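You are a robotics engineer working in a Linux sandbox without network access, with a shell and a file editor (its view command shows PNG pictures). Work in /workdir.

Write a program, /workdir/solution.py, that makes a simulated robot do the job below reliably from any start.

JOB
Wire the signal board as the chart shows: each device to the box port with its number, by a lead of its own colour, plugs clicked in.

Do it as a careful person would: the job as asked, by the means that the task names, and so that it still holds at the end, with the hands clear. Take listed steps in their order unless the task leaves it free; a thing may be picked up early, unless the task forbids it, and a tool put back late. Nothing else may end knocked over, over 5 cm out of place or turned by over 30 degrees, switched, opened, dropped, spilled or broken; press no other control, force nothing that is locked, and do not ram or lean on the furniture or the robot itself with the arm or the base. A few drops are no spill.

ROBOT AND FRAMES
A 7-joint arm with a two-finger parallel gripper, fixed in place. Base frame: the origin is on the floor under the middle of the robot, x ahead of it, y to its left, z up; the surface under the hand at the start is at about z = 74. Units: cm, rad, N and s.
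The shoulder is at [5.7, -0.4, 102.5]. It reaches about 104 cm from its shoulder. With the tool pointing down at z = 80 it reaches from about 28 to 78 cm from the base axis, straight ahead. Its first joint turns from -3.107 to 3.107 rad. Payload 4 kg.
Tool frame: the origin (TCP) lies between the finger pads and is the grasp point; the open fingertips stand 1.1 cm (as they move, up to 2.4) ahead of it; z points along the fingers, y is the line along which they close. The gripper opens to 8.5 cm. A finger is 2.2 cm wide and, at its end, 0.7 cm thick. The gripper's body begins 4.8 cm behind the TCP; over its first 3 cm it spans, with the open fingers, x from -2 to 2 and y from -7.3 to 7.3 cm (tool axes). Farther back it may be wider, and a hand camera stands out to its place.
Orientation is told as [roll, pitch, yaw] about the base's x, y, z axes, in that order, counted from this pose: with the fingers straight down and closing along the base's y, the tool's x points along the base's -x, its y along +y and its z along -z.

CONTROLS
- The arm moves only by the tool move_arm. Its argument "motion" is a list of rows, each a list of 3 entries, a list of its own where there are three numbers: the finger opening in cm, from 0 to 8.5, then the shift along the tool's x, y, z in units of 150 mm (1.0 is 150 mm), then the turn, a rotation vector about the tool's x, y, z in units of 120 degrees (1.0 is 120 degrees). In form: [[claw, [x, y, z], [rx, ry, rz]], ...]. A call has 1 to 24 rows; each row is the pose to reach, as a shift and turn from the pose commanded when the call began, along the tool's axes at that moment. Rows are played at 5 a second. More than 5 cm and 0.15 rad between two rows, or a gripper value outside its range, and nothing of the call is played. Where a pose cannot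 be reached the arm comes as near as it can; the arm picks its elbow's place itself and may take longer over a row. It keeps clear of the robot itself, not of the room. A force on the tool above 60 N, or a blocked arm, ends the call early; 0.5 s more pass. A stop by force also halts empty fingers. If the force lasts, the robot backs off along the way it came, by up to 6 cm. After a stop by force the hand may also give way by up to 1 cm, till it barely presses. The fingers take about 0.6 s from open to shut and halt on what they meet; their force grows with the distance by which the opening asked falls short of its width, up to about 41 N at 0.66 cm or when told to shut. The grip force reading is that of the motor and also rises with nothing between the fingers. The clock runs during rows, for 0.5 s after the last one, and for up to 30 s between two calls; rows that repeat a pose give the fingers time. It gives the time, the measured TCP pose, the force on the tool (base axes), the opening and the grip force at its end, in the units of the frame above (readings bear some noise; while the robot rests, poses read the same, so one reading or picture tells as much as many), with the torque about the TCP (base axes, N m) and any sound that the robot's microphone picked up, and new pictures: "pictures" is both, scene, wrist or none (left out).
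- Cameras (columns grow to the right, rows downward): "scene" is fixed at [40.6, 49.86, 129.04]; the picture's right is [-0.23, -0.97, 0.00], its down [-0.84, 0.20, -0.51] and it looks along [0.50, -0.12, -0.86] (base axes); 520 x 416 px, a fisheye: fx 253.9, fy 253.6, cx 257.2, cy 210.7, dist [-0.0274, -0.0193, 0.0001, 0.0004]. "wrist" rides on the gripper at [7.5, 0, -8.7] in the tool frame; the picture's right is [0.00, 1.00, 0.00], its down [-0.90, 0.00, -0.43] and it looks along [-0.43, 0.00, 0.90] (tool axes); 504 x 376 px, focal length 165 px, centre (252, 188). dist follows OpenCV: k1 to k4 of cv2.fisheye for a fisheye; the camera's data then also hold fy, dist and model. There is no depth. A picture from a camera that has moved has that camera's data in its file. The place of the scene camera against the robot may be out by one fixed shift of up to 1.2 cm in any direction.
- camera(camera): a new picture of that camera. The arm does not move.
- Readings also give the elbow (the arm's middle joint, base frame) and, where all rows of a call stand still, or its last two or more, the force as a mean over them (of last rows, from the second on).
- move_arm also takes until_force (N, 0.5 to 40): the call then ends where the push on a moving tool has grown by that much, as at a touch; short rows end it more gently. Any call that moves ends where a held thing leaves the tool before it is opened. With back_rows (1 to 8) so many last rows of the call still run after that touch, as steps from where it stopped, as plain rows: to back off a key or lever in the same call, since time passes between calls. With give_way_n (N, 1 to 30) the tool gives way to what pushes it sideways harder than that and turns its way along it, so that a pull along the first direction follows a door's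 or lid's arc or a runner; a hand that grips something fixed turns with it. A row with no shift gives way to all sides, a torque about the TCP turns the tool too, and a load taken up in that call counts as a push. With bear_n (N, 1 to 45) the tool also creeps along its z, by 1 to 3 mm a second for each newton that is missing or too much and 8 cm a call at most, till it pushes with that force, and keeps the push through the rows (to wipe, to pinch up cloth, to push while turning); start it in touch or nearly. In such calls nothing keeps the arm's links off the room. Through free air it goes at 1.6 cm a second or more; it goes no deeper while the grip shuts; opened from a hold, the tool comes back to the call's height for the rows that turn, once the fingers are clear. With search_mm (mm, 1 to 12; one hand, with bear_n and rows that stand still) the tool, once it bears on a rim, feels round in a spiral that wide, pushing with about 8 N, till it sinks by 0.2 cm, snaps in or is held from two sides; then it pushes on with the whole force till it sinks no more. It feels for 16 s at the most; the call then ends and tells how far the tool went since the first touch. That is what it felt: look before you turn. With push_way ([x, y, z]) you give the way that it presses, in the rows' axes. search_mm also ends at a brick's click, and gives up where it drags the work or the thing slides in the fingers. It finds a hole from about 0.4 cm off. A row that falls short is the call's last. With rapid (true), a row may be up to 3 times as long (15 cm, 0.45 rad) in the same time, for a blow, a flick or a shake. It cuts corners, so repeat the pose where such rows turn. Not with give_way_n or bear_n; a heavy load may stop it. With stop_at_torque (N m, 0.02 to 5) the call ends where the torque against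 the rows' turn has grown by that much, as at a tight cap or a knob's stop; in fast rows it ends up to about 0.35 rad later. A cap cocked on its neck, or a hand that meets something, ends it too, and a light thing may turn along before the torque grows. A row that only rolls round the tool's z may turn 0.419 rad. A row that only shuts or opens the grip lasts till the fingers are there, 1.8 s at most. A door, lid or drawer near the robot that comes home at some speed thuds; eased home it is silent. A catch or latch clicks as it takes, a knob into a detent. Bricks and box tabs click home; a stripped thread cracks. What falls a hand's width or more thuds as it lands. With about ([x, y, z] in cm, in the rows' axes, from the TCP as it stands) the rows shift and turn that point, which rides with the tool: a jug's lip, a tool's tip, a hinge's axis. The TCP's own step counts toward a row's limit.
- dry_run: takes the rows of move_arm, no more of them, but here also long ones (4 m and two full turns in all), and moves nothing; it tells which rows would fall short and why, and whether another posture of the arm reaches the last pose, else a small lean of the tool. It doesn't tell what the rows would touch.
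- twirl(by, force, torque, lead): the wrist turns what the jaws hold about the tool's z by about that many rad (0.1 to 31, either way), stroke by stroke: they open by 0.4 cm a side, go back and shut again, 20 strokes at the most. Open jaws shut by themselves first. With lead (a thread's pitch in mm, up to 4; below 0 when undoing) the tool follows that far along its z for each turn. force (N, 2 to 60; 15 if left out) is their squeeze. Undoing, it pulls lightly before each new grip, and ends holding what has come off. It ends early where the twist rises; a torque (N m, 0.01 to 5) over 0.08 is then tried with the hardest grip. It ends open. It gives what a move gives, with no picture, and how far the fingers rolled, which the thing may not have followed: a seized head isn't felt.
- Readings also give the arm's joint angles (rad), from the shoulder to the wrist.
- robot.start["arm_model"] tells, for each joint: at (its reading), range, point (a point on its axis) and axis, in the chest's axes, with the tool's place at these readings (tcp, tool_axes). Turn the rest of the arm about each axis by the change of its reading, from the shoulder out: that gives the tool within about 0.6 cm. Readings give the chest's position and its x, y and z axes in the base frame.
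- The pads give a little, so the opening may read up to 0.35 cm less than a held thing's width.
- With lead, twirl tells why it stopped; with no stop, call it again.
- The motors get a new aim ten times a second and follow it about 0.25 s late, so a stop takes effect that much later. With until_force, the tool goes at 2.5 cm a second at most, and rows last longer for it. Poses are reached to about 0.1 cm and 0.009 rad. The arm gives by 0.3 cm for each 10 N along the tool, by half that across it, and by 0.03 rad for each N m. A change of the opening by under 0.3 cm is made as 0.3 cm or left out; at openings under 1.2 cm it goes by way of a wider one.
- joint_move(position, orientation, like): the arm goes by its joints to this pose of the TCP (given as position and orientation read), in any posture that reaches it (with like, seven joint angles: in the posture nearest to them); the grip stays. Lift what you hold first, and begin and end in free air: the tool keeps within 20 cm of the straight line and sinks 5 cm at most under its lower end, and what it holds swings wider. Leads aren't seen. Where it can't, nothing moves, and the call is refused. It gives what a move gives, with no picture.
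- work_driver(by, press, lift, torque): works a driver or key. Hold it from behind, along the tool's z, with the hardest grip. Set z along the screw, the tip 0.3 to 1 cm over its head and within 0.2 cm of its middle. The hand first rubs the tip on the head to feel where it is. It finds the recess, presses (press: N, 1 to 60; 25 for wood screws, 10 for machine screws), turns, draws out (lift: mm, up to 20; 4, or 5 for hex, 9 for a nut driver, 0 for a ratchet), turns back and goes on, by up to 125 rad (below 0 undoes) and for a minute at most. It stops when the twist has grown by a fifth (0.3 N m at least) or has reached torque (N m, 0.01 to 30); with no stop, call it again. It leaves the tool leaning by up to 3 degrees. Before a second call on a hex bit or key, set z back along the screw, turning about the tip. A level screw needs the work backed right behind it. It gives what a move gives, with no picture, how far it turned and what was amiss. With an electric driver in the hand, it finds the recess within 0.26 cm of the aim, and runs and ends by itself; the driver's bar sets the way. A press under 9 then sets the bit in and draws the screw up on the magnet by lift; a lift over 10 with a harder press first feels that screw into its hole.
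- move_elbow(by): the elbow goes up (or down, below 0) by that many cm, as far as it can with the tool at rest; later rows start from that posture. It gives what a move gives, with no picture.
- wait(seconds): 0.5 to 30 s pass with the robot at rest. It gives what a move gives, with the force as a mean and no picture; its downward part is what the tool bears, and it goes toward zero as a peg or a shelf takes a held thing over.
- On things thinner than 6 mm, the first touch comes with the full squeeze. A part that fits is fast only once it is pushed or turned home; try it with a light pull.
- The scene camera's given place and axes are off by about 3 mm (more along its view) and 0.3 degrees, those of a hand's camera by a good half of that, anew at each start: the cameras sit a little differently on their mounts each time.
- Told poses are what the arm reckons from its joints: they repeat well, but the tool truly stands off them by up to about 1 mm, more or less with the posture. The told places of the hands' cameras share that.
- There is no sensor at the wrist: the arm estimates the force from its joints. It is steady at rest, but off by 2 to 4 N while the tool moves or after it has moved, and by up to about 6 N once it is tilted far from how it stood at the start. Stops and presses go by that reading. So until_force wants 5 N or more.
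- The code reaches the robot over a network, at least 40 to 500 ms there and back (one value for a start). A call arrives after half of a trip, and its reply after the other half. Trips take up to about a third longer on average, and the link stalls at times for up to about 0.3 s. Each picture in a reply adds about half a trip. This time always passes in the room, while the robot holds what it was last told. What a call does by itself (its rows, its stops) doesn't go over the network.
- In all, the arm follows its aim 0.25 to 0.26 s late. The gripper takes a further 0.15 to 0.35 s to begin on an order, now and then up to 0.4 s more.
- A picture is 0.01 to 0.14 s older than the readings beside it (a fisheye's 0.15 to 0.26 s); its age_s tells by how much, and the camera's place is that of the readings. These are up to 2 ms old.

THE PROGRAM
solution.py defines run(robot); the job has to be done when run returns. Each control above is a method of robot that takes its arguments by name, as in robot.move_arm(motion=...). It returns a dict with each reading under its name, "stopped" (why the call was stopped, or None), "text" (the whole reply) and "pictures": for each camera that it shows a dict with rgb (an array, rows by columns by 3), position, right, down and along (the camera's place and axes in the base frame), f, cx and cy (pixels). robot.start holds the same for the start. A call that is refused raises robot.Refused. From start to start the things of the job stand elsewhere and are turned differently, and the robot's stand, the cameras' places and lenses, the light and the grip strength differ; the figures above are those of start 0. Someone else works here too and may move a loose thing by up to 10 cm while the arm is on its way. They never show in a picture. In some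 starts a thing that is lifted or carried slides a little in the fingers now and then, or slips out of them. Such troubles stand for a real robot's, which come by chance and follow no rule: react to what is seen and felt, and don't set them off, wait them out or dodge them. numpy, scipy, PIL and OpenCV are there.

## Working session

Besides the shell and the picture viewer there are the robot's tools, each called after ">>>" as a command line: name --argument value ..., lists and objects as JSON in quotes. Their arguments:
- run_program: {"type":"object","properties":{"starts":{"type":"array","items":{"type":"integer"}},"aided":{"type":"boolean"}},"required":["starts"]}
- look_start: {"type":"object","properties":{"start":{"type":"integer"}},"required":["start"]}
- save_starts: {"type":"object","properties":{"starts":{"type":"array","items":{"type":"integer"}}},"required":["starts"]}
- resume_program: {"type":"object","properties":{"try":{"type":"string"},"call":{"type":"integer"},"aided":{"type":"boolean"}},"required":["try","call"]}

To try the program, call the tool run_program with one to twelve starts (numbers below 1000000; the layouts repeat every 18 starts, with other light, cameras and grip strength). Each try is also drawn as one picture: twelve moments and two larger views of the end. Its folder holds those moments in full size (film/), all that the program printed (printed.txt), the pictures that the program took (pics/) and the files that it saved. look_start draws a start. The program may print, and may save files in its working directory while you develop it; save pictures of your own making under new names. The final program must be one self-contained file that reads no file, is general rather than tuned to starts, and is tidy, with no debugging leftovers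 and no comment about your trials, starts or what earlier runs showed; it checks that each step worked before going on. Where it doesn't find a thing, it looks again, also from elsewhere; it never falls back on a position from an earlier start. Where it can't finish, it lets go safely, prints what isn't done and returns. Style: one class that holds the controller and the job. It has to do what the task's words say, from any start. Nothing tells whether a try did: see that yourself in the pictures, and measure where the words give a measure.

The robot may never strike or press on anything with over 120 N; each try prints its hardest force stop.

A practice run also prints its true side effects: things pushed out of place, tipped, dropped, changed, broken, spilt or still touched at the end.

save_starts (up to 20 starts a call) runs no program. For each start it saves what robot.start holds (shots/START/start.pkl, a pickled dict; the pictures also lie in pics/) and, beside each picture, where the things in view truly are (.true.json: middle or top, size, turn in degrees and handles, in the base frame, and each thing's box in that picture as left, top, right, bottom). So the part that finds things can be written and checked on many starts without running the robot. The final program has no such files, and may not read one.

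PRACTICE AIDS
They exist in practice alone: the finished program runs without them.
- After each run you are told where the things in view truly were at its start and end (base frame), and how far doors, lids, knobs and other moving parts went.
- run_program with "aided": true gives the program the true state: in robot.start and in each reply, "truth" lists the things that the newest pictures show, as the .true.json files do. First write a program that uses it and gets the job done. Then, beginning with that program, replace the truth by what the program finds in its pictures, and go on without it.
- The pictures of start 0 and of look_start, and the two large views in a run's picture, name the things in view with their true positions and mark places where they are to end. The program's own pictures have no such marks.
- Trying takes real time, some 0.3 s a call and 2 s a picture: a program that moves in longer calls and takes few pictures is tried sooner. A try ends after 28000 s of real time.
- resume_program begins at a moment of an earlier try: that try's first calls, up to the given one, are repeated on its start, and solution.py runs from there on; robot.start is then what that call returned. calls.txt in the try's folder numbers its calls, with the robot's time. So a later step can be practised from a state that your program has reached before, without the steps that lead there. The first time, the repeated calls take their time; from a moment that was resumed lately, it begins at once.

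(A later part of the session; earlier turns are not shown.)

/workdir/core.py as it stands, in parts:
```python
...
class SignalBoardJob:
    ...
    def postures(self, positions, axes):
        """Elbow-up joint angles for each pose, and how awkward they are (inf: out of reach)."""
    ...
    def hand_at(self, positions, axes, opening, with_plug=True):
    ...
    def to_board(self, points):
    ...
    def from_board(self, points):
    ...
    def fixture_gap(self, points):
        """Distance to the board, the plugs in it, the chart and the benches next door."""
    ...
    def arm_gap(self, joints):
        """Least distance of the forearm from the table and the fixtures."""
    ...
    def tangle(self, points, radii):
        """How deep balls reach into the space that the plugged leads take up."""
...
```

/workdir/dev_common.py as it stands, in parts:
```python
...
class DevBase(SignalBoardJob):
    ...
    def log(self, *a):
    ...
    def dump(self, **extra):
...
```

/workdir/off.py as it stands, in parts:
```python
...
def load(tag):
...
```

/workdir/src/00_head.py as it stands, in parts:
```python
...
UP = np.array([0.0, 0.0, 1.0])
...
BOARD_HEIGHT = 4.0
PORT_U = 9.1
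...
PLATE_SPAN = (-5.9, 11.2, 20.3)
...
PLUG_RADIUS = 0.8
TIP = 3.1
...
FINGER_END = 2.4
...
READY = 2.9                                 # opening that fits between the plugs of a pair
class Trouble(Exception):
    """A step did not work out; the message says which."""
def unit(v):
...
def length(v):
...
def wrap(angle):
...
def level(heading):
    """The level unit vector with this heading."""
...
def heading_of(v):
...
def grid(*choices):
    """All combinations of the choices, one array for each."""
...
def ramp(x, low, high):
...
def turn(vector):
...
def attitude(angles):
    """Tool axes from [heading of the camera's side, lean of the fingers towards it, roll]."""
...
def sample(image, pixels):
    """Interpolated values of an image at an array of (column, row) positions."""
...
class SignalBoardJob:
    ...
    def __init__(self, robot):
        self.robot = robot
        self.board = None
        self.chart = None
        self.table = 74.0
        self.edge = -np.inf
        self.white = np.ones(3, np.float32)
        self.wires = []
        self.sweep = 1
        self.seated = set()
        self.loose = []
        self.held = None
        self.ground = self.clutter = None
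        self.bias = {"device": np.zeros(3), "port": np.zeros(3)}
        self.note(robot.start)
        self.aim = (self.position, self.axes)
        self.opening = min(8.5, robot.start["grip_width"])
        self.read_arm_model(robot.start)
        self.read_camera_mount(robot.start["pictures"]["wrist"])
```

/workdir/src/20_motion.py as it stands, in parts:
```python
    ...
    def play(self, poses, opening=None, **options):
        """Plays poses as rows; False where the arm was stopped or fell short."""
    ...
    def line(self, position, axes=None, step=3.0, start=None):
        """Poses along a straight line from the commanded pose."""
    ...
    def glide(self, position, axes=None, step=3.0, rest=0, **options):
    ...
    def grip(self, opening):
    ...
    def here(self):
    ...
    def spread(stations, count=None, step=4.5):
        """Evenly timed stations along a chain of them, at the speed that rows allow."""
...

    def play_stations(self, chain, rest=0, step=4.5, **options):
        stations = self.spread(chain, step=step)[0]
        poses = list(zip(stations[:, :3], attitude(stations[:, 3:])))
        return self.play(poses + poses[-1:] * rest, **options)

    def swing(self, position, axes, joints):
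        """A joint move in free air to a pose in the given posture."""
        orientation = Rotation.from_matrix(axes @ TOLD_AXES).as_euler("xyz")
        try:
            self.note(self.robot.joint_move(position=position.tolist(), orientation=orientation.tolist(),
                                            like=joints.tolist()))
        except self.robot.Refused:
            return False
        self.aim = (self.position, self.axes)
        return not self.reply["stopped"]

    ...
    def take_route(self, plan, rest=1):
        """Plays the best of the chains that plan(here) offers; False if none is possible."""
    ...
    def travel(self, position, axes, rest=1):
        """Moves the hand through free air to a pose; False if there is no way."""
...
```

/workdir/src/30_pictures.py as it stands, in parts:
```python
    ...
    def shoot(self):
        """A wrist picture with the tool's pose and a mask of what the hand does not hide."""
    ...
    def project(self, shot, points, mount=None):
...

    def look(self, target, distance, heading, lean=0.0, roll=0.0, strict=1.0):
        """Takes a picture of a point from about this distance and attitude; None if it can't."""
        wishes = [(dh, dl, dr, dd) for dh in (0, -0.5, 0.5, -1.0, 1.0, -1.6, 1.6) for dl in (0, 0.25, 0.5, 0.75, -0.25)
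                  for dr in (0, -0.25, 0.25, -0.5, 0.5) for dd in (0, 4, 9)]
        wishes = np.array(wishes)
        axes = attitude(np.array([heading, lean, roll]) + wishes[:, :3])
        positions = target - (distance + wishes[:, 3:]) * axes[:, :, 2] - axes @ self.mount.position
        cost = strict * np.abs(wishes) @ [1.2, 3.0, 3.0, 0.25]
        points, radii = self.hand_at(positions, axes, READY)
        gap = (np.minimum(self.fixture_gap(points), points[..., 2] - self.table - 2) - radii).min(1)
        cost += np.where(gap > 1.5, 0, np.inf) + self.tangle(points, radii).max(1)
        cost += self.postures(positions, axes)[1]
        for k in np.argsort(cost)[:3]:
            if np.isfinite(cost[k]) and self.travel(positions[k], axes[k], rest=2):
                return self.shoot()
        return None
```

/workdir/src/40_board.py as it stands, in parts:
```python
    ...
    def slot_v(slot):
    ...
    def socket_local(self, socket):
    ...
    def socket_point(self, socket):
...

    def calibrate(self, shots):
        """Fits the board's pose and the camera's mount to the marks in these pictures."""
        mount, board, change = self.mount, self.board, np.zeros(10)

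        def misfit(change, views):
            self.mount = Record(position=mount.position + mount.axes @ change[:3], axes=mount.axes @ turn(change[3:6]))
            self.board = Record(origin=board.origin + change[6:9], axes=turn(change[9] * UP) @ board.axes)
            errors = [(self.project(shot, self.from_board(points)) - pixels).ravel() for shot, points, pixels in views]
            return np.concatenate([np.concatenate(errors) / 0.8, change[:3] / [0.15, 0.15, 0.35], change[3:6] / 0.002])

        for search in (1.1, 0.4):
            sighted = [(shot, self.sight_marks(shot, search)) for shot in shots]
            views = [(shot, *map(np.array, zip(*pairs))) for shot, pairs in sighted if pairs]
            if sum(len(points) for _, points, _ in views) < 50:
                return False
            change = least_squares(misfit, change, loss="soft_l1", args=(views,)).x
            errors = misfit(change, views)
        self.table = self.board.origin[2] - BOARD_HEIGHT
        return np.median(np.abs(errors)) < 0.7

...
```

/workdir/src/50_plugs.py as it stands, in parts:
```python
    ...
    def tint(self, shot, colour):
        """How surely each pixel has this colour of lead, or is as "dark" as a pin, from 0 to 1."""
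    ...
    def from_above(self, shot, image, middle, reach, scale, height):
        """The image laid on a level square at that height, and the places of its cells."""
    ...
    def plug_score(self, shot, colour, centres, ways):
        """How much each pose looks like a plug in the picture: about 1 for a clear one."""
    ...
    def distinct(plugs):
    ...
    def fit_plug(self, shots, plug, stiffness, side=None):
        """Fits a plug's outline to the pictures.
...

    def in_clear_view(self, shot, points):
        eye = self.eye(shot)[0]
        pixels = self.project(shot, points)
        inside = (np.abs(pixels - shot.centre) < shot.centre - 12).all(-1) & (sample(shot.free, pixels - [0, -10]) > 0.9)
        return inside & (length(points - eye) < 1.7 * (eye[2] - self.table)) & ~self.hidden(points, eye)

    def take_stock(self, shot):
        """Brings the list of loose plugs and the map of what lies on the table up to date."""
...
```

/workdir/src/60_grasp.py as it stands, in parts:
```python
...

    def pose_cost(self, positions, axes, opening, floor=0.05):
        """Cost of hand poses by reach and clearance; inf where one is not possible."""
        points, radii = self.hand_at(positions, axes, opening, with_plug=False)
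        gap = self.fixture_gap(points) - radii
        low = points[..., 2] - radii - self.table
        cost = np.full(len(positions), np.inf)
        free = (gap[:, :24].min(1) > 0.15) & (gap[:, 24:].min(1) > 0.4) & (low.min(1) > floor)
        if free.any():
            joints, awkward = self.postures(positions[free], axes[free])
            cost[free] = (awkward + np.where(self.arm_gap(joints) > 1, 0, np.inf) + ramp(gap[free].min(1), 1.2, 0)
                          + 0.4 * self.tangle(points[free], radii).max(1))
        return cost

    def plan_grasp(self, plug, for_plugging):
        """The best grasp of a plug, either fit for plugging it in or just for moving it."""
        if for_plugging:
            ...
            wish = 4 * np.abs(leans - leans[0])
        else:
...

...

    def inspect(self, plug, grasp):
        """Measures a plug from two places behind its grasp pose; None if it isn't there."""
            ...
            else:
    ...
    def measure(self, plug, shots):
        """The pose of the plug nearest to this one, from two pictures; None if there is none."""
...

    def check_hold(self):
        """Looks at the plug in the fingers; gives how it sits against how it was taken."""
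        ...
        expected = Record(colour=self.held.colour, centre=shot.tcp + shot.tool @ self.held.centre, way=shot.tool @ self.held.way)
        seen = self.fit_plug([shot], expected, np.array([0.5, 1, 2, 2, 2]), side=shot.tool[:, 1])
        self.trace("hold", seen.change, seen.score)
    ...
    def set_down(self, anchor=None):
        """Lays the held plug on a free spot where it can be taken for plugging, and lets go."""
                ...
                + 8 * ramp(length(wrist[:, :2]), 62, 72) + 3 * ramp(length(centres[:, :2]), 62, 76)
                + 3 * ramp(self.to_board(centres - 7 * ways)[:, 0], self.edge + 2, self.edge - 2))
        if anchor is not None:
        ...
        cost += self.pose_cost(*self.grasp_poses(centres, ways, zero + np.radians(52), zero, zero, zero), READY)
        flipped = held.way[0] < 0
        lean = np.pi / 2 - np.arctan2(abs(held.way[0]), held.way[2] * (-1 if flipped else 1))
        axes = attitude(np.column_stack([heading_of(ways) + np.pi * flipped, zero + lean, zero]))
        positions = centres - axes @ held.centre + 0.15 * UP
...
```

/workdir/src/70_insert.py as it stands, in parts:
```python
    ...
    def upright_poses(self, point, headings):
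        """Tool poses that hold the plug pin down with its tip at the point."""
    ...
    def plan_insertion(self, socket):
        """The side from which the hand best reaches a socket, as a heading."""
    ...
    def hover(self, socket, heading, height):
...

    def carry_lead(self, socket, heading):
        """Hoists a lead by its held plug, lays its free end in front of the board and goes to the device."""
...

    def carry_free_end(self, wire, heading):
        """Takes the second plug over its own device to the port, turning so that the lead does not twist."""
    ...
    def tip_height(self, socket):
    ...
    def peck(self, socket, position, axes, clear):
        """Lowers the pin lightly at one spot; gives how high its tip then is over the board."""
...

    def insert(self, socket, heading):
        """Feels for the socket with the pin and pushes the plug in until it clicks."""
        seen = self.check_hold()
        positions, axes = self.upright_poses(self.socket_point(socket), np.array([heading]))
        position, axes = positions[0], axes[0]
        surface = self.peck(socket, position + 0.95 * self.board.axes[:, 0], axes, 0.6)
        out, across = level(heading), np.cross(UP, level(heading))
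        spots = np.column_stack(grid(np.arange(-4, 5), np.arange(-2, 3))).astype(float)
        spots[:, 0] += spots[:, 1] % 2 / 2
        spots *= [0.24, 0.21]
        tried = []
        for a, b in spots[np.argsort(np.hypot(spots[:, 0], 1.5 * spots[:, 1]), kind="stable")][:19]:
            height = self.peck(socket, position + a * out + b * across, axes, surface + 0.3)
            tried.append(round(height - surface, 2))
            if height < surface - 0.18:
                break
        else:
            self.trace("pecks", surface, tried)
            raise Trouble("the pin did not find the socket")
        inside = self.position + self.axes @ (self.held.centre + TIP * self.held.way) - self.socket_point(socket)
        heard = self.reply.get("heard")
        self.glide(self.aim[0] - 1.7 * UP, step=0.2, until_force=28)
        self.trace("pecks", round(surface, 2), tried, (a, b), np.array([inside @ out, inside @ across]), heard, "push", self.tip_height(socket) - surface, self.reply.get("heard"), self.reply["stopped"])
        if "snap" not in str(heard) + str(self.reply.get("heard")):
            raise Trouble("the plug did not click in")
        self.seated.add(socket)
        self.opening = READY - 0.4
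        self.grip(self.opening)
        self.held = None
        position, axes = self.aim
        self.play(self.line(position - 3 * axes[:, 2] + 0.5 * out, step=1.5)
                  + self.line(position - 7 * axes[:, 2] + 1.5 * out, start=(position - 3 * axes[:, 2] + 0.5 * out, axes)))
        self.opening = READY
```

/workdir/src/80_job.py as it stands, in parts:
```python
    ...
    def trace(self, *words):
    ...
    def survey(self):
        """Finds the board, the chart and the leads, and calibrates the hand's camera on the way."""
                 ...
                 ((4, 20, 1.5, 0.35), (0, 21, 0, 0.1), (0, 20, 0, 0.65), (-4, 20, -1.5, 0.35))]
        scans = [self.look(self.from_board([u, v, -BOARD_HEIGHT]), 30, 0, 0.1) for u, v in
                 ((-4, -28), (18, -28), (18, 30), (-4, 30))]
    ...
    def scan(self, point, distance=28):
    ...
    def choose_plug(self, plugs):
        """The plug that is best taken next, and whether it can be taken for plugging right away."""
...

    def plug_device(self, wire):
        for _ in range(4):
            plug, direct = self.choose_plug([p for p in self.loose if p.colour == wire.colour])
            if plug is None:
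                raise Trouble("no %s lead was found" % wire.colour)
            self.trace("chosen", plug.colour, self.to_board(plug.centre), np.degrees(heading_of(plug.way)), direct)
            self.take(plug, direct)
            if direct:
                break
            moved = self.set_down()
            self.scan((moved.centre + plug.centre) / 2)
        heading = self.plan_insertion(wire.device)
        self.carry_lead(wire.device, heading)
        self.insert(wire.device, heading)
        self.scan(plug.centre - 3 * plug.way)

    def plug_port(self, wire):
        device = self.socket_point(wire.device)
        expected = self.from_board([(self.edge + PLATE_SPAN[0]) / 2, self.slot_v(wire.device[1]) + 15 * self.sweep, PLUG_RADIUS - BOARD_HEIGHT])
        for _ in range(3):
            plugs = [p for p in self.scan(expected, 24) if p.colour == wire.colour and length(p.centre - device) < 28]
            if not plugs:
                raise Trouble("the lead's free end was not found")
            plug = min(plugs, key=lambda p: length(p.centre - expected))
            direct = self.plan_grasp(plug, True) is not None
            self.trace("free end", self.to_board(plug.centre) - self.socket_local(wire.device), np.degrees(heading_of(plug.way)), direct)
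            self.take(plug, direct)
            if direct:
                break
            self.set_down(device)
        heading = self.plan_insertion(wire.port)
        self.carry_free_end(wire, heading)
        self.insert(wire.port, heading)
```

View /workdir/v/s.png

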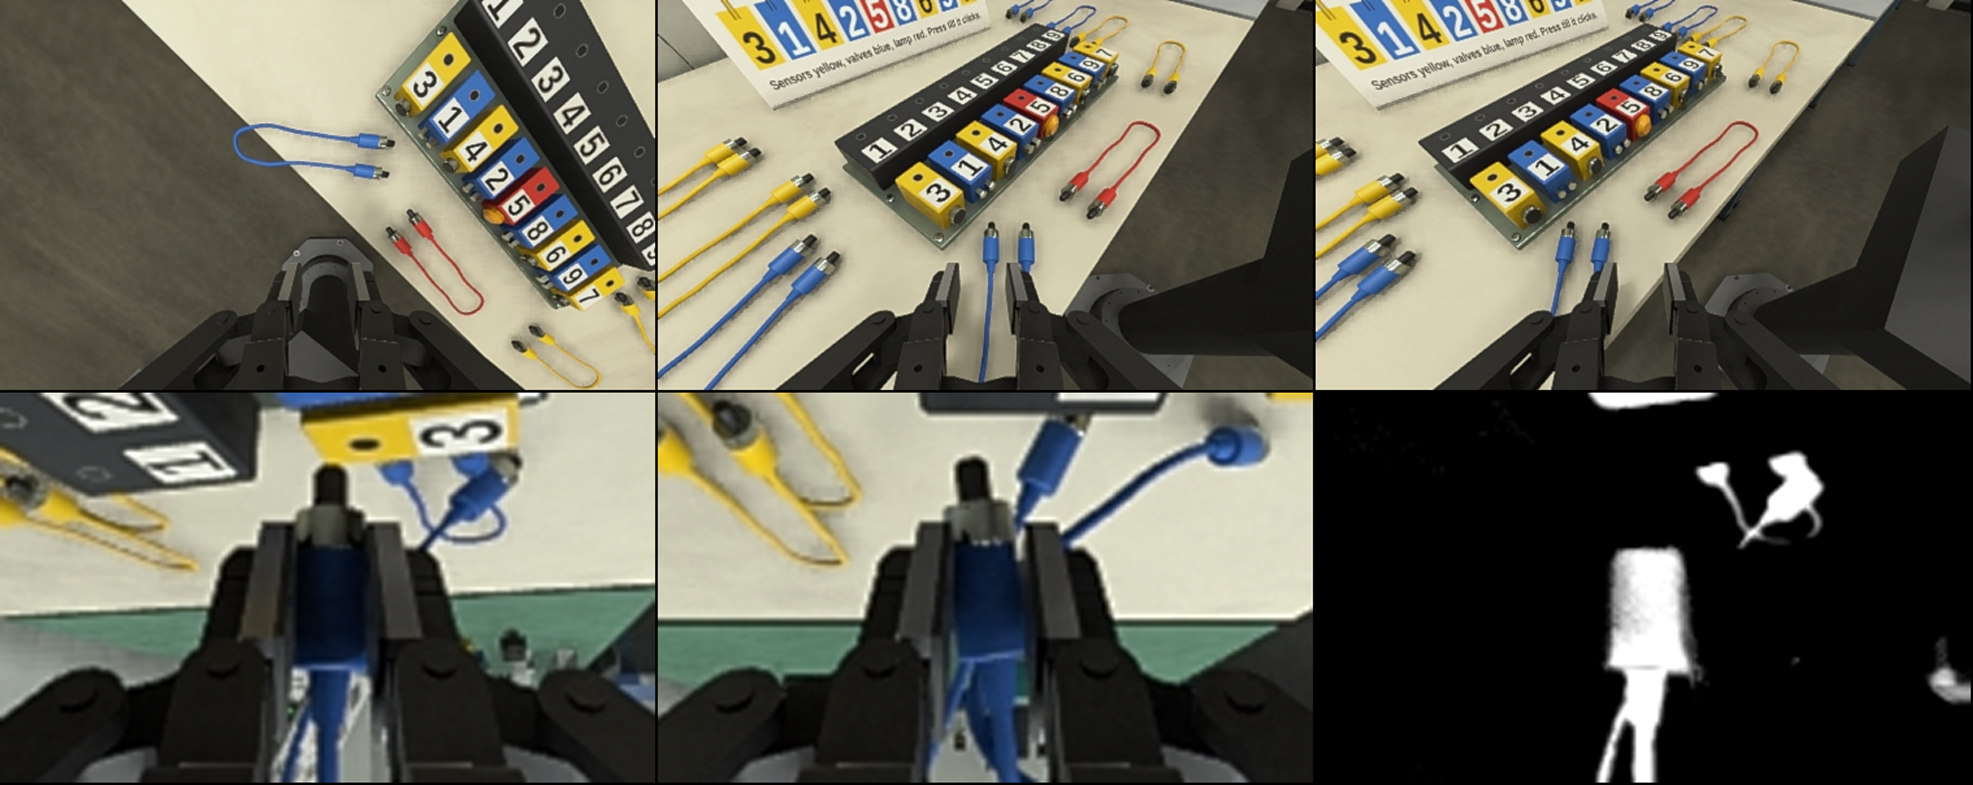

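```bash
cd /workdir; python3 - <<'EOF'
def sub(p,a,b,new):
    s=open(p).read(); i=s.index(a); k=s.index(b,i) if b else len(s); open(p,'w').write(s[:i]+new+s[k:])
sub('src/20_motion.py','    def play_stations(','    def swing(','''    def play_stations(self, chain, rest=0):
        """Plays a chain of stations; with a plug in hand, smoothed so that its lead does not swing."""
        if self.held is None:
            parts = [self.spread(chain)[0]]
        else:
            stations = np.vstack([chain[0], self.spread(chain, step=3.5)[0]])
            cuts = np.linspace(0, len(stations) - 1, int(np.ceil((len(stations) - 1) / 19)) + 1).astype(int)
            parts = [sum(stations[np.clip(np.arange(a + 1, b + 5) - lag, a, b)] for lag in range(5)) / 5
                     for a, b in zip(cuts, cuts[1:])]
        parts[-1] = np.vstack([parts[-1]] + [parts[-1][-1:]] * rest)
        return all(self.play(list(zip(part[:, :3], attitude(part[:, 3:])))) for part in parts)

''')
sub('src/30_pictures.py','    def look(',None,'''    def look(self, target, distance, heading, lean=0.0, strict=1.0):
        """Takes a picture of a point from about this distance and attitude; None if it can't."""
        shots = self.look_from([target], distance, heading, lean, strict)
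        return shots and shots[0]

    def look_from(self, targets, distance, heading, lean, strict):
        """Takes a picture of each point, all in one attitude; None if it can't."""
        wishes = np.column_stack(grid([0, -0.5, 0.5, -1.0, 1.0, -1.6, 1.6], [0, 0.25, 0.5, 0.75, -0.25],
                                      [0, -0.25, 0.25, -0.5, 0.5], [0, 4, 9]))
        axes = attitude(np.array([heading, lean, 0]) + wishes[:, :3])
        offsets = -(distance + wishes[:, 3:]) * axes[:, :, 2] - axes @ self.mount.position
        cost = strict * np.abs(wishes) @ [1.2, 3.0, 3.0, 0.25]
        order = np.argsort(cost)
        for batch in (order[:60], order[60:]):
            total = cost[batch] + np.max([self.pose_cost(target + offsets[batch], axes[batch], READY, margin=2.0)
                                          for target in targets], 0)
            if total.min() < cost[batch].max() + 1 or batch[0] != order[0]:
                break
        for k in batch[np.argsort(total)[:min(3, np.isfinite(total).sum())]]:
            shots = []
            for target in targets:
                if self.travel(target + offsets[k], axes[k], rest=2):
                    shots.append(self.shoot())
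            if len(shots) == len(targets):
                return shots
        return None

''')
s=open('src/30_pictures.py').read()
s=s.replace('''        order = np.argsort(cost)
        for batch in (order[:60], order[60:]):
''','''        order = np.argsort(cost)
        for batch in (order[:60], order):
''').replace('''            if total.min() < cost[batch].max() + 1 or batch[0] != order[0]:
''','''            if total.min() < cost[batch].max() + 1:
''')
open('src/30_pictures.py','w').write(s)
sub('src/60_grasp.py','    def pose_cost(','    def plan_grasp(','''    def pose_cost(self, positions, axes, opening, margin=0.0, floor=0.05):
        """Cost of hand poses by reach and clearance; inf where one is not possible."""
        points, radii = self.hand_at(positions, axes, opening, with_plug=False)
        gap = self.fixture_gap(points) - radii - margin
        low = points[..., 2] - radii - self.table - 1.5 * margin
        cost = np.full(len(positions), np.inf)
        free = (gap[:, :24].min(1) > 0.15) & (gap[:, 24:].min(1) > 0.4) & (low.min(1) > floor)
        if free.any():
            joints, awkward = self.postures(positions[free], axes[free])
            cost[free] = (awkward + np.where(self.arm_gap(joints) > 1, 0, np.inf) + ramp(gap[free].min(1), 1.2, 0)
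                          + 0.4 * self.tangle(points[free], radii).max(1))
        return cost

''')
sub('src/60_grasp.py','    def inspect(','    def check_hold(','''    def inspect(self, colour, point, side, reach, heading):
        """The plugs of this colour within reach of a point, measured from two places."""
        shots = self.look_from([point - 3.5 * side, point + 3.5 * side], 16 + 0.5 * reach, heading, 0.2, 0.6)
        if shots is None:
            raise Trouble("the place cannot be looked at")
        self.take_stock(shots[1])
        plugs = self.measure(shots, colour, point, reach)
        for plug in plugs:
            self.trace("measured", self.to_board(plug.centre) + [0, 0, 4], np.degrees([heading_of(plug.way), np.arcsin(plug.way[2])]), plug.score)
        return plugs

    def forget(self, plug):
        self.loose = [other for other in self.loose if length((other.centre - plug.centre)[:2]) > 1.5]

    def take(self, plug, for_plugging):
        """Pinches a measured plug and lifts it a little."""
        grasp = self.plan_grasp(plug, for_plugging)
        self.opening = READY if grasp is None else grasp.opening
        if grasp is None or not self.travel(grasp.position + 2.5 * UP, grasp.axes, rest=0):
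            raise Trouble("the plug is out of reach")
        self.glide(grasp.position + 0.9 * UP, step=0.8)
        if not self.glide(grasp.position, step=0.3, rest=1, until_force=9) and self.position[2] > grasp.position[2] + 0.25:
            raise Trouble("the fingers met something beside the plug")
        width = self.grip(0.0)
        way = self.axes.T @ plug.way
        centre = self.axes.T @ (plug.centre - self.position)
        self.trace("grip", width, self.reply["grip_force"], centre, way, self.position - grasp.position)
        if abs(width - 2 * PLUG_RADIUS) > (0.16 if for_plugging else 0.5):
            raise Trouble("the fingers did not close on the plug alone")
        self.forget(plug)
        mates = [other.centre - plug.centre for other in self.loose if other.colour == plug.colour
                 and length(other.centre - plug.centre) < 5.5 and other.way @ plug.way > 0.7]
        bend = np.sign(min(mates, key=lambda m: abs(m @ plug.way) + abs(length(m) - 3.4)) @ self.axes[:, 1]) if mates else 0
        self.held = Record(colour=plug.colour, centre=centre * [1, 0, 1], way=unit(way * [1, 0, 1]), bend=bend)
        self.glide(grasp.position + 3 * UP, step=1.5)

''')
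s=open('src/60_grasp.py').read()
s=s.replace("np.array([0.5, 1, 2, 2, 2])","np.array([0.5, 1, 12, 2, 2])")
s=s.replace("self.to_board(centres - 7 * ways)[:, 0], self.edge + 2, self.edge - 2))","self.to_board(centres - 11 * ways)[:, 0], self.edge + 3, self.edge - 5))")
s=s.replace('''        flipped = held.way[0] < 0
        lean = np.pi / 2 - np.arctan2(abs(held.way[0]), held.way[2] * (-1 if flipped else 1))
''','''        flipped = held.way[0] < 0
        lean = min(np.pi / 2 - np.arctan2(abs(held.way[0]), held.way[2] * (-1 if flipped else 1)), np.radians(56))
''')
open('src/60_grasp.py','w').write(s)
s=open('src/50_plugs.py').read()
s=s.replace('''    def in_clear_view(''','''    def measure(self, shots, colour, around, reach):
        """The plugs of this colour near a point, in any attitude, from two pictures."""
        def best_of(centres, ways):
            centres, ways = np.broadcast_arrays(centres[:, None], ways)
            score = sum(self.plug_score(shot, colour, centres, ways) for shot in shots) / len(shots)
            score[centres[..., 2] + TIP * ways[..., 2] < self.table] = 0
            best = np.unravel_index(np.argmax(score), score.shape)
            return Record(colour=colour, centre=centres[best], way=ways[best], score=score[best])

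        def directions(headings, pitches):
            headings, pitches = grid(headings, pitches)
            return np.cos(pitches)[:, None] * level(headings) + np.sin(pitches)[:, None] * UP

        eye, height = self.eye(shots[0])[0], self.table + PLUG_RADIUS
        view, points = self.from_above(shots[0], self.tint(shots[0], colour) * shots[0].free, around, int(reach) + 4, 5, height)
        depth = cv2.distanceTransform((view > 0.45).astype(np.uint8), cv2.DIST_L2, 5) / 5
        solid = cv2.erode(self.tint(shots[1], colour), np.ones((5, 5)))
        shifts = np.column_stack(grid(*[[-0.6, -0.3, 0, 0.3, 0.6]] * 2, [-0.3, 0, 0.3]))
        found = []
        for _ in range(40):
            cell = np.unravel_index(np.argmax(depth), depth.shape)
            if depth[cell] < 0.55:
                break
            depth[length(points - points[cell]) < 1.0] = 0
            centres = points[cell] + np.outer(np.arange(0, 9, 0.35), (eye - points[cell]) / (eye[2] - height))
            centres = centres[(sample(solid, self.project(shots[1], centres)) > 0.5) & (self.fixture_gap(centres) > 0.3)
                              & (length((centres - around)[:, :2]) < reach + 1)]
            if len(centres):
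                plug = best_of(centres, directions(np.radians(np.arange(0, 360, 15)), np.radians(np.arange(-75, 31, 15))))
                if plug.score > 0.35:
                    near = np.array([-0.15, 0, 0.15])
                    found.append(best_of(plug.centre + shifts, directions(heading_of(plug.way) + near, np.arcsin(plug.way[2]) + near)))
        plugs = [self.fit_plug(shots, plug, 1.0) for plug in self.distinct(found)[:5] if plug.score > 0.55]
        for k, plug in enumerate(plugs):
            if plug.centre[2] < height + 0.15 and abs(plug.way[2]) < 0.06:
                flat = Record(colour=colour, centre=np.append(plug.centre[:2], height), way=level(heading_of(plug.way)))
                plugs[k] = self.fit_plug(shots, flat, np.array([1, 1, 1000, 1, 1000]))
        return self.distinct([plug for plug in plugs if plug.score > 0.55])

    def in_clear_view(''')
open('src/50_plugs.py','w').write(s)
sub('src/70_insert.py','    def carry_lead(','    def carry_free_end(','''    def lane(self):
        return 0.65 * self.edge + 0.35 * PLATE_SPAN[0]

    def carry_lead(self, socket, heading):
        """Hoists a lead by its held plug, lays its free end in front of the board and goes to the device."""
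        goal = self.hover(socket, heading, 2.5)
        lane, v = self.lane(), self.slot_v(socket[1])
        along = heading_of(-self.sweep * self.board.axes[:, 1])

        def over(u, v, height, heading, lean):
            """The station from which the free end hangs over this spot."""
            offset = 8 * level(heading) + 3.5 * self.held.bend * level(heading + np.pi / 2)
            return np.array([*(self.from_board([u, v, height]) + offset), heading, lean, 0.0])

        def plan(here):
            chains, extra = [], []
            u0, v0, _ = self.to_board(here[:3])
            aside = v0 if u0 < PLATE_SPAN[0] - 2 else np.sign(v0) * max(abs(v0), 25)
            for pull, tilt, start in zip(*grid([0.0, 0.3, 0.6, 1.0], [0.0, 0.4], [24, 20, 14])):
                hoisted = over(u0 + pull * (lane - u0), aside, 27, here[3], tilt)
                chain = [here, (here + hoisted) / 2 + [0, 0, 2, 0, 0, 0], hoisted]
                if u0 > PLATE_SPAN[0] - 2 and aside * self.sweep < 0:
                    chain.append(over(lane, aside, 27, (here[3] + along) / 2, 0))
                chain += [over(lane, v + start * self.sweep, height, along, tilt / 2) for height in (27, 23)]
                drawn = over(lane, v + 5 * self.sweep, 8, along, goal[4])
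                chains.append(chain + [drawn, goal])
                extra.append(20 * pull + 10 * tilt + 2 * (24 - start))
            return chains, np.array(extra)

        if not self.take_route(plan, rest=1):
            raise Trouble("there is no way to the device")

''')
sub('src/70_insert.py','    def insert(',None,'''    def insert(self, socket, heading):
        """Feels for the socket with the pin and pushes the plug in until it clicks."""
        seen = self.check_hold()
        positions, axes = self.upright_poses(self.socket_point(socket), np.array([heading]))
        position, axes = positions[0], axes[0]
        out, across = level(heading), np.cross(UP, level(heading))
        surface = self.peck(socket, position - 1.4 * self.board.axes[:, 0], axes, 0.7)
        spots = np.column_stack(grid(np.arange(-4, 5), np.arange(-2, 3))).astype(float)
        spots[:, 0] += spots[:, 1] % 2 / 2
        spots *= [0.25, 0.21]
        tried = []
        for a, b in spots[np.argsort(np.hypot(spots[:, 0], 1.7 * spots[:, 1]), kind="stable")][:21]:
            height = self.peck(socket, position + a * out + b * across, axes, surface + 0.3)
            tried.append(float(round(height - surface, 2)))
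            if height < surface - 0.18:
                break
        else:
            self.trace("pecks", surface, tried)
            raise Trouble("the pin did not find the socket")
        inside = self.position + self.axes @ (self.held.centre + TIP * self.held.way) - self.socket_point(socket)
        heard = [self.reply.get("heard")]
        if np.hypot(a, b) > 0.2:
            pivot = self.socket_point(socket) + (surface - 0.3) * UP
            tilt = turn(np.cross(UP, -0.7 * (a * out + b * across)) / TIP)
            self.glide(pivot + tilt @ (self.aim[0] - pivot), tilt @ self.aim[1])
        self.glide(self.aim[0] - 1.5 * UP, step=0.2, until_force=28)
        heard.append(self.reply.get("heard"))
        self.trace("PECKS", socket, round(surface, 2), tried, np.array([a, b]), np.array([inside @ out, inside @ across]), "push", self.tip_height(socket) - surface, heard, bool(self.reply["stopped"]), self.reply["ft_force"])
        if "snap" not in str(heard):
            raise Trouble("the plug did not click in")
        self.seated.add(socket)
        self.grip(READY - 0.4)
        self.held = None
        position, axes = self.aim
        clear = (position - 3 * axes[:, 2] + 0.5 * out, axes)
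        self.play(self.line(*clear, step=1.5) + self.line(position - 7 * axes[:, 2] + 1.5 * out, start=clear))
        self.opening = READY

''')
s=open('src/40_board.py').read()
s=s.replace('''    def calibrate(self, shots):
        """Fits the board's pose and the camera's mount to the marks in these pictures."""''','''    def feel_height(self):
        """The height of the box's top, by a light touch of the shut fingers; None if there is none."""
        spot = self.from_board([PORT_U - 1.2, self.slot_v(3.5), 0]) + FINGER_END * UP
        axes = attitude([heading_of(spot), 0.0, 0.0])
        self.opening = 1.3
        felt = None
        if self.travel(spot + 2.0 * UP, axes, rest=2):
            self.glide(spot + 0.8 * UP, rest=1)
            if not self.glide(spot - 1.2 * UP, step=0.15, until_force=6):
                felt = self.position[2] - FINGER_END
            self.glide(spot + 5 * UP, opening=READY)
        return felt

    def calibrate(self, shots):
        """Fits the board's pose and the camera's mount to the marks in these pictures."""''')
open('src/40_board.py','w').write(s)
s=open('src/80_job.py').read()
s=s.replace('''        scans = [self.look(''','''        self.trace("felt", self.feel_height())
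        scans = [self.look(''')
open('src/80_job.py','w').write(s)
sub('src/80_job.py','    def plug_device(',None,'''    def plug_device(self, wire):
        """Takes a loose lead of the wire's colour and plugs it into the device."""
        for _ in range(4):
            rough, direct = self.choose_plug([p for p in self.loose if p.colour == wire.colour])
            if rough is None:
                self.scan_table()
                continue
            self.trace("chosen", rough.colour, self.to_board(rough.centre), np.degrees(heading_of(rough.way)), direct)
            heading = heading_of(rough.centre) + 0.5 * wrap(heading_of(rough.way) - heading_of(rough.centre)) * direct
            plugs = self.inspect(wire.colour, rough.centre, np.cross(UP, rough.way), 2.0, heading)
            if not plugs:
                self.forget(rough)
                self.scan(rough.centre)
                continue
            plug = min(plugs, key=lambda p: length(p.centre - rough.centre))
            direct = self.plan_grasp(plug, True) is not None
            self.take(plug, direct)
            if direct:
                heading = self.plan_insertion(wire.device)
                self.carry_lead(wire.device, heading)
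                self.loose = [p for p in self.loose if p.colour != plug.colour or length(p.centre - plug.centre) > 5.5]
                self.insert(wire.device, heading)
                self.stale.append(plug.centre - 4 * plug.way)
                return
            moved = self.set_down()
            self.scan((moved.centre + plug.centre) / 2)
        raise Trouble("no %s lead could be taken" % wire.colour)

    def plug_port(self, wire):
        """Takes the free end of the lead in the wire's device and plugs it into the port."""
        device = self.socket_point(wire.device)
        spot = self.from_board([self.lane() + 2, self.slot_v(wire.device[1]) + 17 * self.sweep, PLUG_RADIUS - BOARD_HEIGHT])
        for _ in range(3):
            plugs = self.inspect(wire.colour, spot, self.board.axes[:, 0], 10.0, heading_of(spot))
            plugs = [p for p in plugs if length(p.centre - device) < 27 and p.way @ unit(p.centre - device) > 0]
            if not plugs:
                raise Trouble("the lead's free end was not found")
            plug = max(plugs, key=lambda p: p.way @ unit(p.centre - device) + p.score)
            direct = self.plan_grasp(plug, True) is not None
            self.trace("FREE END", self.to_board(plug.centre) - self.socket_local(wire.device), np.degrees([heading_of(plug.way), np.arcsin(plug.way[2])]), direct)
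            self.take(plug, direct)
            if direct:
                heading = self.plan_insertion(wire.port)
                self.carry_free_end(wire, heading)
                self.insert(wire.port, heading)
                return
            spot = self.set_down(device).centre
        raise Trouble("the lead's free end could not be taken")

    def scan_table(self):
        for u, v in ((-4, -28), (18, -30), (18, 30), (-4, 30), (-12, 0)):
            self.scan(self.from_board([u, v, -BOARD_HEIGHT]), 30)

    def recover(self, wire):
        """Gets the hand free after a step that failed, laying down what it holds."""
        if self.held is not None and abs(self.reply["grip_width"] - 2 * PLUG_RADIUS) > 0.6:
            self.held = None
        if self.held is None:
            self.grip(READY)
        self.glide(self.aim[0] + 4 * UP, step=1.0)
        if self.held is not None:
            moved = self.set_down(self.socket_point(wire.device) if wire.device in self.seated else None)
            if wire.device not in self.seated:
                self.scan(moved.centre)

    def wire_up(self, wire):
        for _ in range(4):
            try:
                if wire.device not in self.seated:
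                    while self.stale:
                        self.scan(self.stale.pop())
                    self.plug_device(wire)
                self.plug_port(wire)
                return True
            except Trouble as trouble:
                self.trace("TROUBLE", trouble)
                self.recover(wire)
        return False

''')
s=open('src/00_head.py').read()
s=s.replace("        self.held = None\n","        self.stale = []\n        self.held = None\n")
open('src/00_head.py','w').write(s)
EOF
cat > d_a.py <<'EOF'
def run(robot):
    j = DevBase(robot)
    try:
        j.survey(); j.log("survey", j.board.origin, len(j.loose))
        for w in j.wires[:4]:
            if not j.wire_up(w): break
        j.look(j.from_board([3, 5, 4]), 30, 0, 0.6)
    except Exception:
        j.log(traceback.format_exc())
    j.dump()
EOF
./build.sh d_a.py; python3 - <<'EOF'
from off import *
j,shots,D=load('012_start0')
for ids,pt,r in (((10,11),(38.3,32.6,75),2),((15,16),(48,32,75),10)):
    t=time.time()
    for p in j.measure([shots[i] for i in ids],'blue',np.array(pt),r): print(p.centre,p.way,p.score)
    print(time.time()-t)
EOF
```

```text
[38.28 32.65 74.95] [-0.33 -0.94 -0.  ] 0.96601725
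0.6888384819030762
[51.74 32.76 74.95] [ 0.07 -1.   -0.  ] 0.89885163
[48.55 32.73 75.06] [ 0.02 -0.99 -0.11] 0.74526274
1.344904899597168
```

>>> run_program --starts '[0,1,2,4]'

```text
start 0: the program ran to its end; ended at 128 s after 71 calls; force stops 0; side effects: none; picture: runs/014_start0/film.png
truly, at the start (base frame, cm): yellow lead middle [69.1, 34.3, 74.3]; yellow plug middle [68.3, 24.2, 74.8], turned 111.0 degrees; yellow plug middle [71.7, 24.6, 74.8], turned 153.0 degrees; blue lead middle [43.0, 41.1, 74.3]; blue plug middle [38.2, 32.3, 74.8], turned 28.0 degrees; blue plug middle [41.4, 31.2, 74.8], turned 133.0 degrees; yellow lead middle [71.3, 43.4, 74.5]; yellow plug middle [70.0, 33.3, 74.8], turned -7.0 degrees; yellow plug middle [73.7, 33.5, 74.8], turned 5.0 degrees; blue lead middle [49.6, 42.2, 74.3]; blue plug middle [48.5, 32.2, 74.8], turned 50.0 degrees; blue plug middle [51.8, 32.4, 74.8], turned 155.0 degrees; red lead middle [40.3, 2.4, 74.3]; red plug middle [37.0, 12.0, 74.8], turned -144.0 degrees; red plug middle [40.4, 12.5, 74.8], turned -17.0 degrees; blue lead middle [70.0, -22.1, 74.3]
truly, at the end (base frame, cm): yellow lead middle [69.1, 34.3, 74.3]; yellow plug middle [68.3, 24.2, 74.8], turned 111.0 degrees; yellow plug middle [71.7, 24.6, 74.8], turned 153.0 degrees; blue lead middle [41.0, 23.3, 80.0]; blue plug middle [51.2, 19.6, 79.6], turned -104.0 degrees; blue plug middle [30.9, 26.9, 68.4], turned 123.0 degrees; yellow lead middle [71.3, 43.4, 74.5]; yellow plug middle [70.0, 33.3, 74.8], turned -7.0 degrees; yellow plug middle [73.7, 33.5, 74.8], turned 5.0 degrees; blue lead middle [49.6, 42.2, 74.3]; blue plug middle [48.5, 32.2, 74.8], turned 50.0 degrees; blue plug middle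 [51.8, 32.4, 74.8], turned 155.0 degrees; red lead middle [40.3, 2.4, 74.3]; red plug middle [37.0, 12.0, 74.8], turned -144.0 degrees; red plug middle [40.4, 12.5, 74.8], turned -17.0 degrees; blue lead middle [70.0, -22.1, 74.3]

start 1: the program ran to its end; ended at 251 s after 129 calls; force stops 0; side effects: none; picture: runs/014_start1/film.png
truly, at the start (base frame, cm): yellow lead middle [62.1, 52.5, 74.3]; yellow plug middle [60.5, 42.5, 74.8], turned 110.0 degrees; yellow plug middle [63.9, 42.6, 74.8], turned 160.0 degrees; blue lead middle [40.1, 52.4, 74.3]; blue plug middle [37.8, 42.6, 74.8], turned 43.0 degrees; blue plug middle [41.2, 42.4, 74.8], turned 148.0 degrees; yellow lead middle [73.6, 54.6, 74.3]; yellow plug middle [72.8, 44.6, 74.8], turned 115.0 degrees; yellow plug middle [76.1, 44.9, 74.8], turned 164.0 degrees; blue lead middle [53.0, 56.3, 74.3]; blue plug middle [52.6, 46.2, 74.8], turned 54.0 degrees; blue plug middle [56.0, 46.7, 74.8], turned 159.0 degrees; red lead middle [37.6, 11.8, 74.3]; red plug middle [36.4, 21.9, 74.8], turned -156.0 degrees; red plug middle [39.8, 21.7, 74.8], turned -29.0 degrees; blue lead middle [62.6, -19.8, 74.3]
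truly, at the end (base frame, cm): yellow lead middle [62.1, 52.5, 74.3]; yellow plug middle [60.5, 42.5, 74.8], turned 110.0 degrees; yellow plug middle [63.9, 42.6, 74.8], turned 160.0 degrees; blue lead middle [45.0, 43.6, 75.9]; blue plug middle [42.2, 33.8, 74.8], turned -47.0 degrees; blue plug middle [44.1, 40.1, 74.8], turned -160.0 degrees; yellow lead middle [73.6, 54.6, 74.3]; yellow plug middle [72.8, 44.6, 74.8], turned 115.0 degrees; yellow plug middle [76.1, 44.9, 74.8], turned 164.0 degrees; blue lead middle [53.0, 56.3, 74.3]; blue plug middle [52.6, 46.2, 74.8], turned 54.0 degrees; blue plug middle [56.0, 46.7, 74.8], turned 159.0 degrees; red lead middle [37.6, 11.8, 74.3]; red plug middle [36.4, 21.9, 74.8], turned -156.0 degrees; red plug middle [39.8, 21.7, 74.8], turned -29.0 degrees; blue lead middle [62.6, -19.8, 74.3]

start 2: the program ran to its end; ended at 146 s after 76 calls; force stops 0; side effects: none; picture: runs/014_start2/film.png
truly, at the start (base frame, cm): yellow lead middle [62.5, 38.3, 74.3]; yellow plug middle [60.3, 28.5, 74.8], turned 107.0 degrees; yellow plug middle [63.7, 28.3, 74.8], turned 156.0 degrees; blue lead middle [40.4, 38.8, 74.3]; blue plug middle [40.6, 28.8, 74.8], turned 57.0 degrees; blue plug middle [43.9, 29.4, 74.8], turned 162.0 degrees; yellow lead middle [67.5, 42.0, 74.3]; yellow plug middle [67.8, 31.9, 74.8], turned 121.0 degrees; yellow plug middle [71.1, 32.5, 74.8], turned 170.0 degrees; blue lead middle [55.6, 36.5, 74.3]; blue plug middle [53.3, 26.7, 74.8], turned 43.0 degrees; blue plug middle [56.7, 26.5, 74.8], turned 148.0 degrees; red lead middle [37.2, -5.5, 74.3]; red plug middle [36.9, 4.7, 74.8], turned -161.0 degrees; red plug middle [40.2, 4.2, 74.8], turned -34.0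 degrees; blue lead middle [62.0, -34.6, 74.3]
truly, at the end (base frame, cm): yellow lead middle [62.5, 38.3, 74.3]; yellow plug middle [60.3, 28.5, 74.8], turned 107.0 degrees; yellow plug middle [63.7, 28.3, 74.8], turned 156.0 degrees; blue lead middle [41.1, 18.2, 79.9]; blue plug middle [51.2, 14.6, 79.6], turned -111.0 degrees; blue plug middle [30.9, 21.7, 68.3], turned 122.0 degrees; yellow lead middle [67.5, 42.0, 74.3]; yellow plug middle [67.8, 31.9, 74.8], turned 121.0 degrees; yellow plug middle [71.1, 32.5, 74.8], turned 170.0 degrees; blue lead middle [55.6, 36.5, 74.3]; blue plug middle [53.3, 26.7, 74.8], turned 43.0 degrees; blue plug middle [56.7, 26.5, 74.8], turned 148.0 degrees; red lead middle [37.2, -5.5, 74.3]; red plug middle [36.9, 4.7, 74.8], turned -161.0 degrees; red plug middle [40.2, 4.2, 74.8], turned -34.0 degrees; blue lead middle [62.0, -34.6, 74.3]

start 4: the program ran to its end; ended at 142 s after 71 calls; force stops 0; side effects: none; picture: runs/014_start4/film.png
truly, at the start (base frame, cm): yellow lead middle [57.0, 43.5, 74.3]; yellow plug middle [55.3, 33.5, 74.8], turned 100.0 degrees; yellow plug middle [58.7, 33.5, 74.8], turned 161.0 degrees; blue lead middle [34.0, 33.6, 74.3]; blue plug middle [31.5, 23.8, 74.8], turned 42.0 degrees; blue plug middle [34.9, 23.6, 74.8], turned 147.0 degrees; yellow lead middle [69.9, 31.9, 74.3]; yellow plug middle [65.4, 22.8, 74.8], turned 93.0 degrees; yellow plug middle [68.7, 21.8, 74.8], turned 143.0 degrees; blue lead middle [49.9, 42.5, 74.3]; blue plug middle [48.5, 32.5, 74.8], turned 48.0 degrees; blue plug middle [51.9, 32.6, 74.8], turned 153.0 degrees; red lead middle [35.4, 5.5, 74.3]; red plug middle [34.0, 15.6, 74.8], turned -155.0 degrees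; red plug middle [37.4, 15.4, 74.8], turned -29.0 degrees; blue lead middle [62.4, -22.6, 74.3]
truly, at the end (base frame, cm): yellow lead middle [57.0, 43.5, 74.3]; yellow plug middle [55.3, 33.5, 74.8], turned 100.0 degrees; yellow plug middle [58.7, 33.5, 74.8], turned 161.0 degrees; blue lead middle [45.6, 25.9, 82.7]; blue plug middle [46.2, 19.5, 79.6], turned -101.0 degrees; blue plug middle [37.4, 22.3, 75.5], turned -61.0 degrees; yellow lead middle [69.9, 31.9, 74.3]; yellow plug middle [65.4, 22.8, 74.8], turned 93.0 degrees; yellow plug middle [68.7, 21.8, 74.8], turned 143.0 degrees; blue lead middle [49.9, 42.5, 74.3]; blue plug middle [48.5, 32.5, 74.8], turned 48.0 degrees; blue plug middle [51.9, 32.6, 74.8], turned 153.0 degrees; red lead middle [35.4, 5.5, 74.3]; red plug middle [34.0, 15.6, 74.8], turned -155.0 degrees; red plug middle [37.4, 15.4, 74.8], turned -29.0 degrees; blue lead middle [62.4, -22.6, 74.3]
```

```bash
cd /workdir; for d in runs/014_*; do echo $d; grep -v swing $d/log.txt | cut -c1-230 ; done
```

```text
runs/014_start0
[   44   22] felt 77.99 #5
[   56   33] survey [51.16  6.94 77.97] 17
[   56   34] chosen blue [-12.89  25.78  -3.2 ] -110.0 True #9
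[   63   39] measured [-9.77 24.62  0.8 ] [-109.35    0.  ] 0.98 #11
[   63   39] measured [-12.95  25.72   0.8 ] [-109.23   -0.  ] 0.98 #11
[   72   43] grip 1.55 40.5 [-0.6   0.04  1.95] [0.67 0.   0.74] [ 0.05  0.05 -0.05] #11
[   73   44] insertion ('device', 1) -105.0 1.42 #11
[   82   53] hold [-0.07  0.08  0.14 -0.06  0.02] 0.86 #12
[   93   61] PECKS ('device', 1) 0.03 [-0.35] [0. 0.] [-0.06  0.01] push -1.13 [None, 'snap'] False [-2.9, 0.2, 16.9] #12
[  103   66] TROUBLE the lead's free end was not found #14
[  109   71] TROUBLE the lead's free end was not found #16
[  116   74] TROUBLE the lead's free end was not found #18
[  122   78] TROUBLE the lead's free end was not found #20
runs/014_start1
[   42   20] felt 78.03 #5
[   54   31] survey [51.22 16.99 78.05] 18
[   54   32] chosen blue [-13.29  26.25  -3.2 ] -90.0 False #9
[   61   37] measured [-13.43  26.06   0.8 ] [-93.77  -0.  ] 0.96 #11
[   61   37] measured [-10.07  25.86   0.8 ] [-94.01  -0.  ] 0.95 #11
[   72   42] grip 1.56 27.6 [0.08 0.03 1.84] [ 1.   -0.01 -0.  ] [0.04 0.07 0.06] #11
[   81   49] set down [-11.9  15.   -3.2] -80.0 2.01 #11
[   86   52] chosen blue [-12.03  15.34  -3.2 ] -80.0 True #12
[   91   56] measured [-11.95  15.19   0.8 ] [-76.02  -0.  ] 0.98 #14
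[  100   60] grip 1.56 27.9 [-0.74  0.07  1.99] [ 0.62 -0.    0.79] [0.06 0.07 0.08] #14
[  102   61] insertion ('device', 1) -100.0 1.54 #14
[  111   71] hold [ 0.01  0.02  0.16 -0.03  0.01] 0.85 #15
[  121   78] PECKS ('device', 1) 0.04 [-0.29] [0. 0.] [ 0.01 -0.03] push -0.74 [None, None] False [-2.6, -1.3, 19.7] #15
[  121   78] TROUBLE the plug did not click in #15
[  133   89] set down [-2.9 27.  -3.2] -40.0 5.5 #15
[  137   92] chosen blue [-8.29 21.8  -3.2 ] -80.0 True #16
[  142   95] measured [-8.3  21.73  0.8 ] [-80.97  -0.  ] 0.98 #18
[  150   99] grip 1.56 27.9 [-0.62  0.01  1.91] [ 0.66 -0.    0.75] [ 0.02  0.04 -0.07] #18
[  151   99] insertion ('device', 1) -100.0 1.61 #18
[  160  108] hold [-0.03  0.08  0.16 -0.03 -0.03] 0.83 #19
[  170  115] PECKS ('device', 1) 0.03 [-0.29] [0. 0.] [ 0.01 -0.03] push -0.73 [None, None] False [-0.9, -1.1, 18.3] #19
[  170  115] TROUBLE the plug did not click in #19
[  181  124] set down [-11.9  12.   -3.2] -80.0 2.52 #19
[  185  127] chosen blue [-12.4   12.21  -3.2 ] -50.0 True #20
[  191  131] measured [-12.34  12.07   0.8 ] [-45.17  -0.  ] 1.0 #22
[  198  134] grip 1.56 27.7 [-0.72  0.01  1.88] [0.62 0.   0.79] [ 0.03 -0.01  0.  ] #22
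[  199  134] insertion ('device', 1) -100.0 1.61 #22
[  208  143] hold [ 0.01  0.02  0.27  0.01 -0.04] 0.8 #23
[  218  152] PECKS ('device', 1) 0.01 [-0.42] [0. 0.] [ 0.01 -0.02] push -0.7 [None, None] False [-1.8, 0.1, 17.3] #23
[  218  152] TROUBLE the plug did not click in #23
[  230  162] set down [-5.9 27.  -3.2] -20.0 3.5 #23
[  234  166] chosen blue [-7.89 24.98 -3.2 ] -20.0 True #24
[  238  169] measured [-7.66 24.97  1.31] [-23.37 -24.74] 0.92 #26
[  245  174] grip 0.0 19.8 [-0.81 -0.02  2.06] [0.62 0.01 0.78] [ 0.01 -0.04  0.2 ] #26
[  245  174] TROUBLE the fingers did not close on the plug alone #26
runs/014_start2
[   44   22] felt 78.04 #5
[   58   34] survey [51.23  1.99 78.06] 18
[   58   35] chosen blue [-10.8   27.33  -3.2 ] -80.0 True #9
[   66   40] measured [-7.39 27.87  0.8 ] [-79.89  -0.  ] 0.99 #11
[   66   40] measured [-10.71  27.26   0.8 ] [-79.76  -0.  ] 0.98 #11
[   75   45] grip 1.56 31.0 [-0.64 -0.01  1.8 ] [ 0.61 -0.    0.79] [-0.01 -0.03 -0.12] #11
[   76   46] insertion ('device', 1) -110.0 1.34 #11
[   85   55] hold [-0.06  0.01  0.05 -0.13 -0.1 ] 0.81 #12
[  104   69] PECKS ('device', 1) -0.08 [-0.07, 0.05, -0.43] [0.25 0.  ] [ 0.08 -0.02] push -1.07 [None, 'snap'] False [-4.2, -0.4, 12.7] #12
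[  115   76] TROUBLE the lead's free end was not found #14
[  123   80] TROUBLE the lead's free end was not found #16
[  130   84] TROUBLE the lead's free end was not found #18
[  138   89] TROUBLE the lead's free end was not found #20
runs/014_start4
[   46   22] felt 78.03 #5
[   59   34] survey [46.26  7.01 78.01] 18
[   59   34] chosen blue [-14.6   17.39  -3.2 ] -90.0 True #9
[   67   39] measured [-11.27  17.01   0.62] [-96.49   3.7 ] 0.95 #11
[   67   39] measured [-14.65  17.28   0.56] [-95.67   3.65] 0.94 #11
[   77   43] grip 1.56 35.1 [-0.75 -0.03  1.98] [ 0.62 -0.    0.79] [-0.03  0.04  0.09] #11
[   78   44] insertion ('device', 1) -100.0 1.54 #11
[   88   54] hold [-0.03  0.04  0.03 -0.03  0.23] 0.87 #12
[   99   63] PECKS ('device', 1) -0.03 [-0.32] [0. 0.] [-0.01 -0.01] push -1.09 [None, 'snap'] False [-3.5, 0.5, 15.3] #12
[  111   69] TROUBLE the lead's free end was not found #14
[  119   73] TROUBLE the lead's free end was not found #16
[  126   78] TROUBLE the lead's free end was not found #18
[  134   82] TROUBLE the lead's free end was not found #20
```

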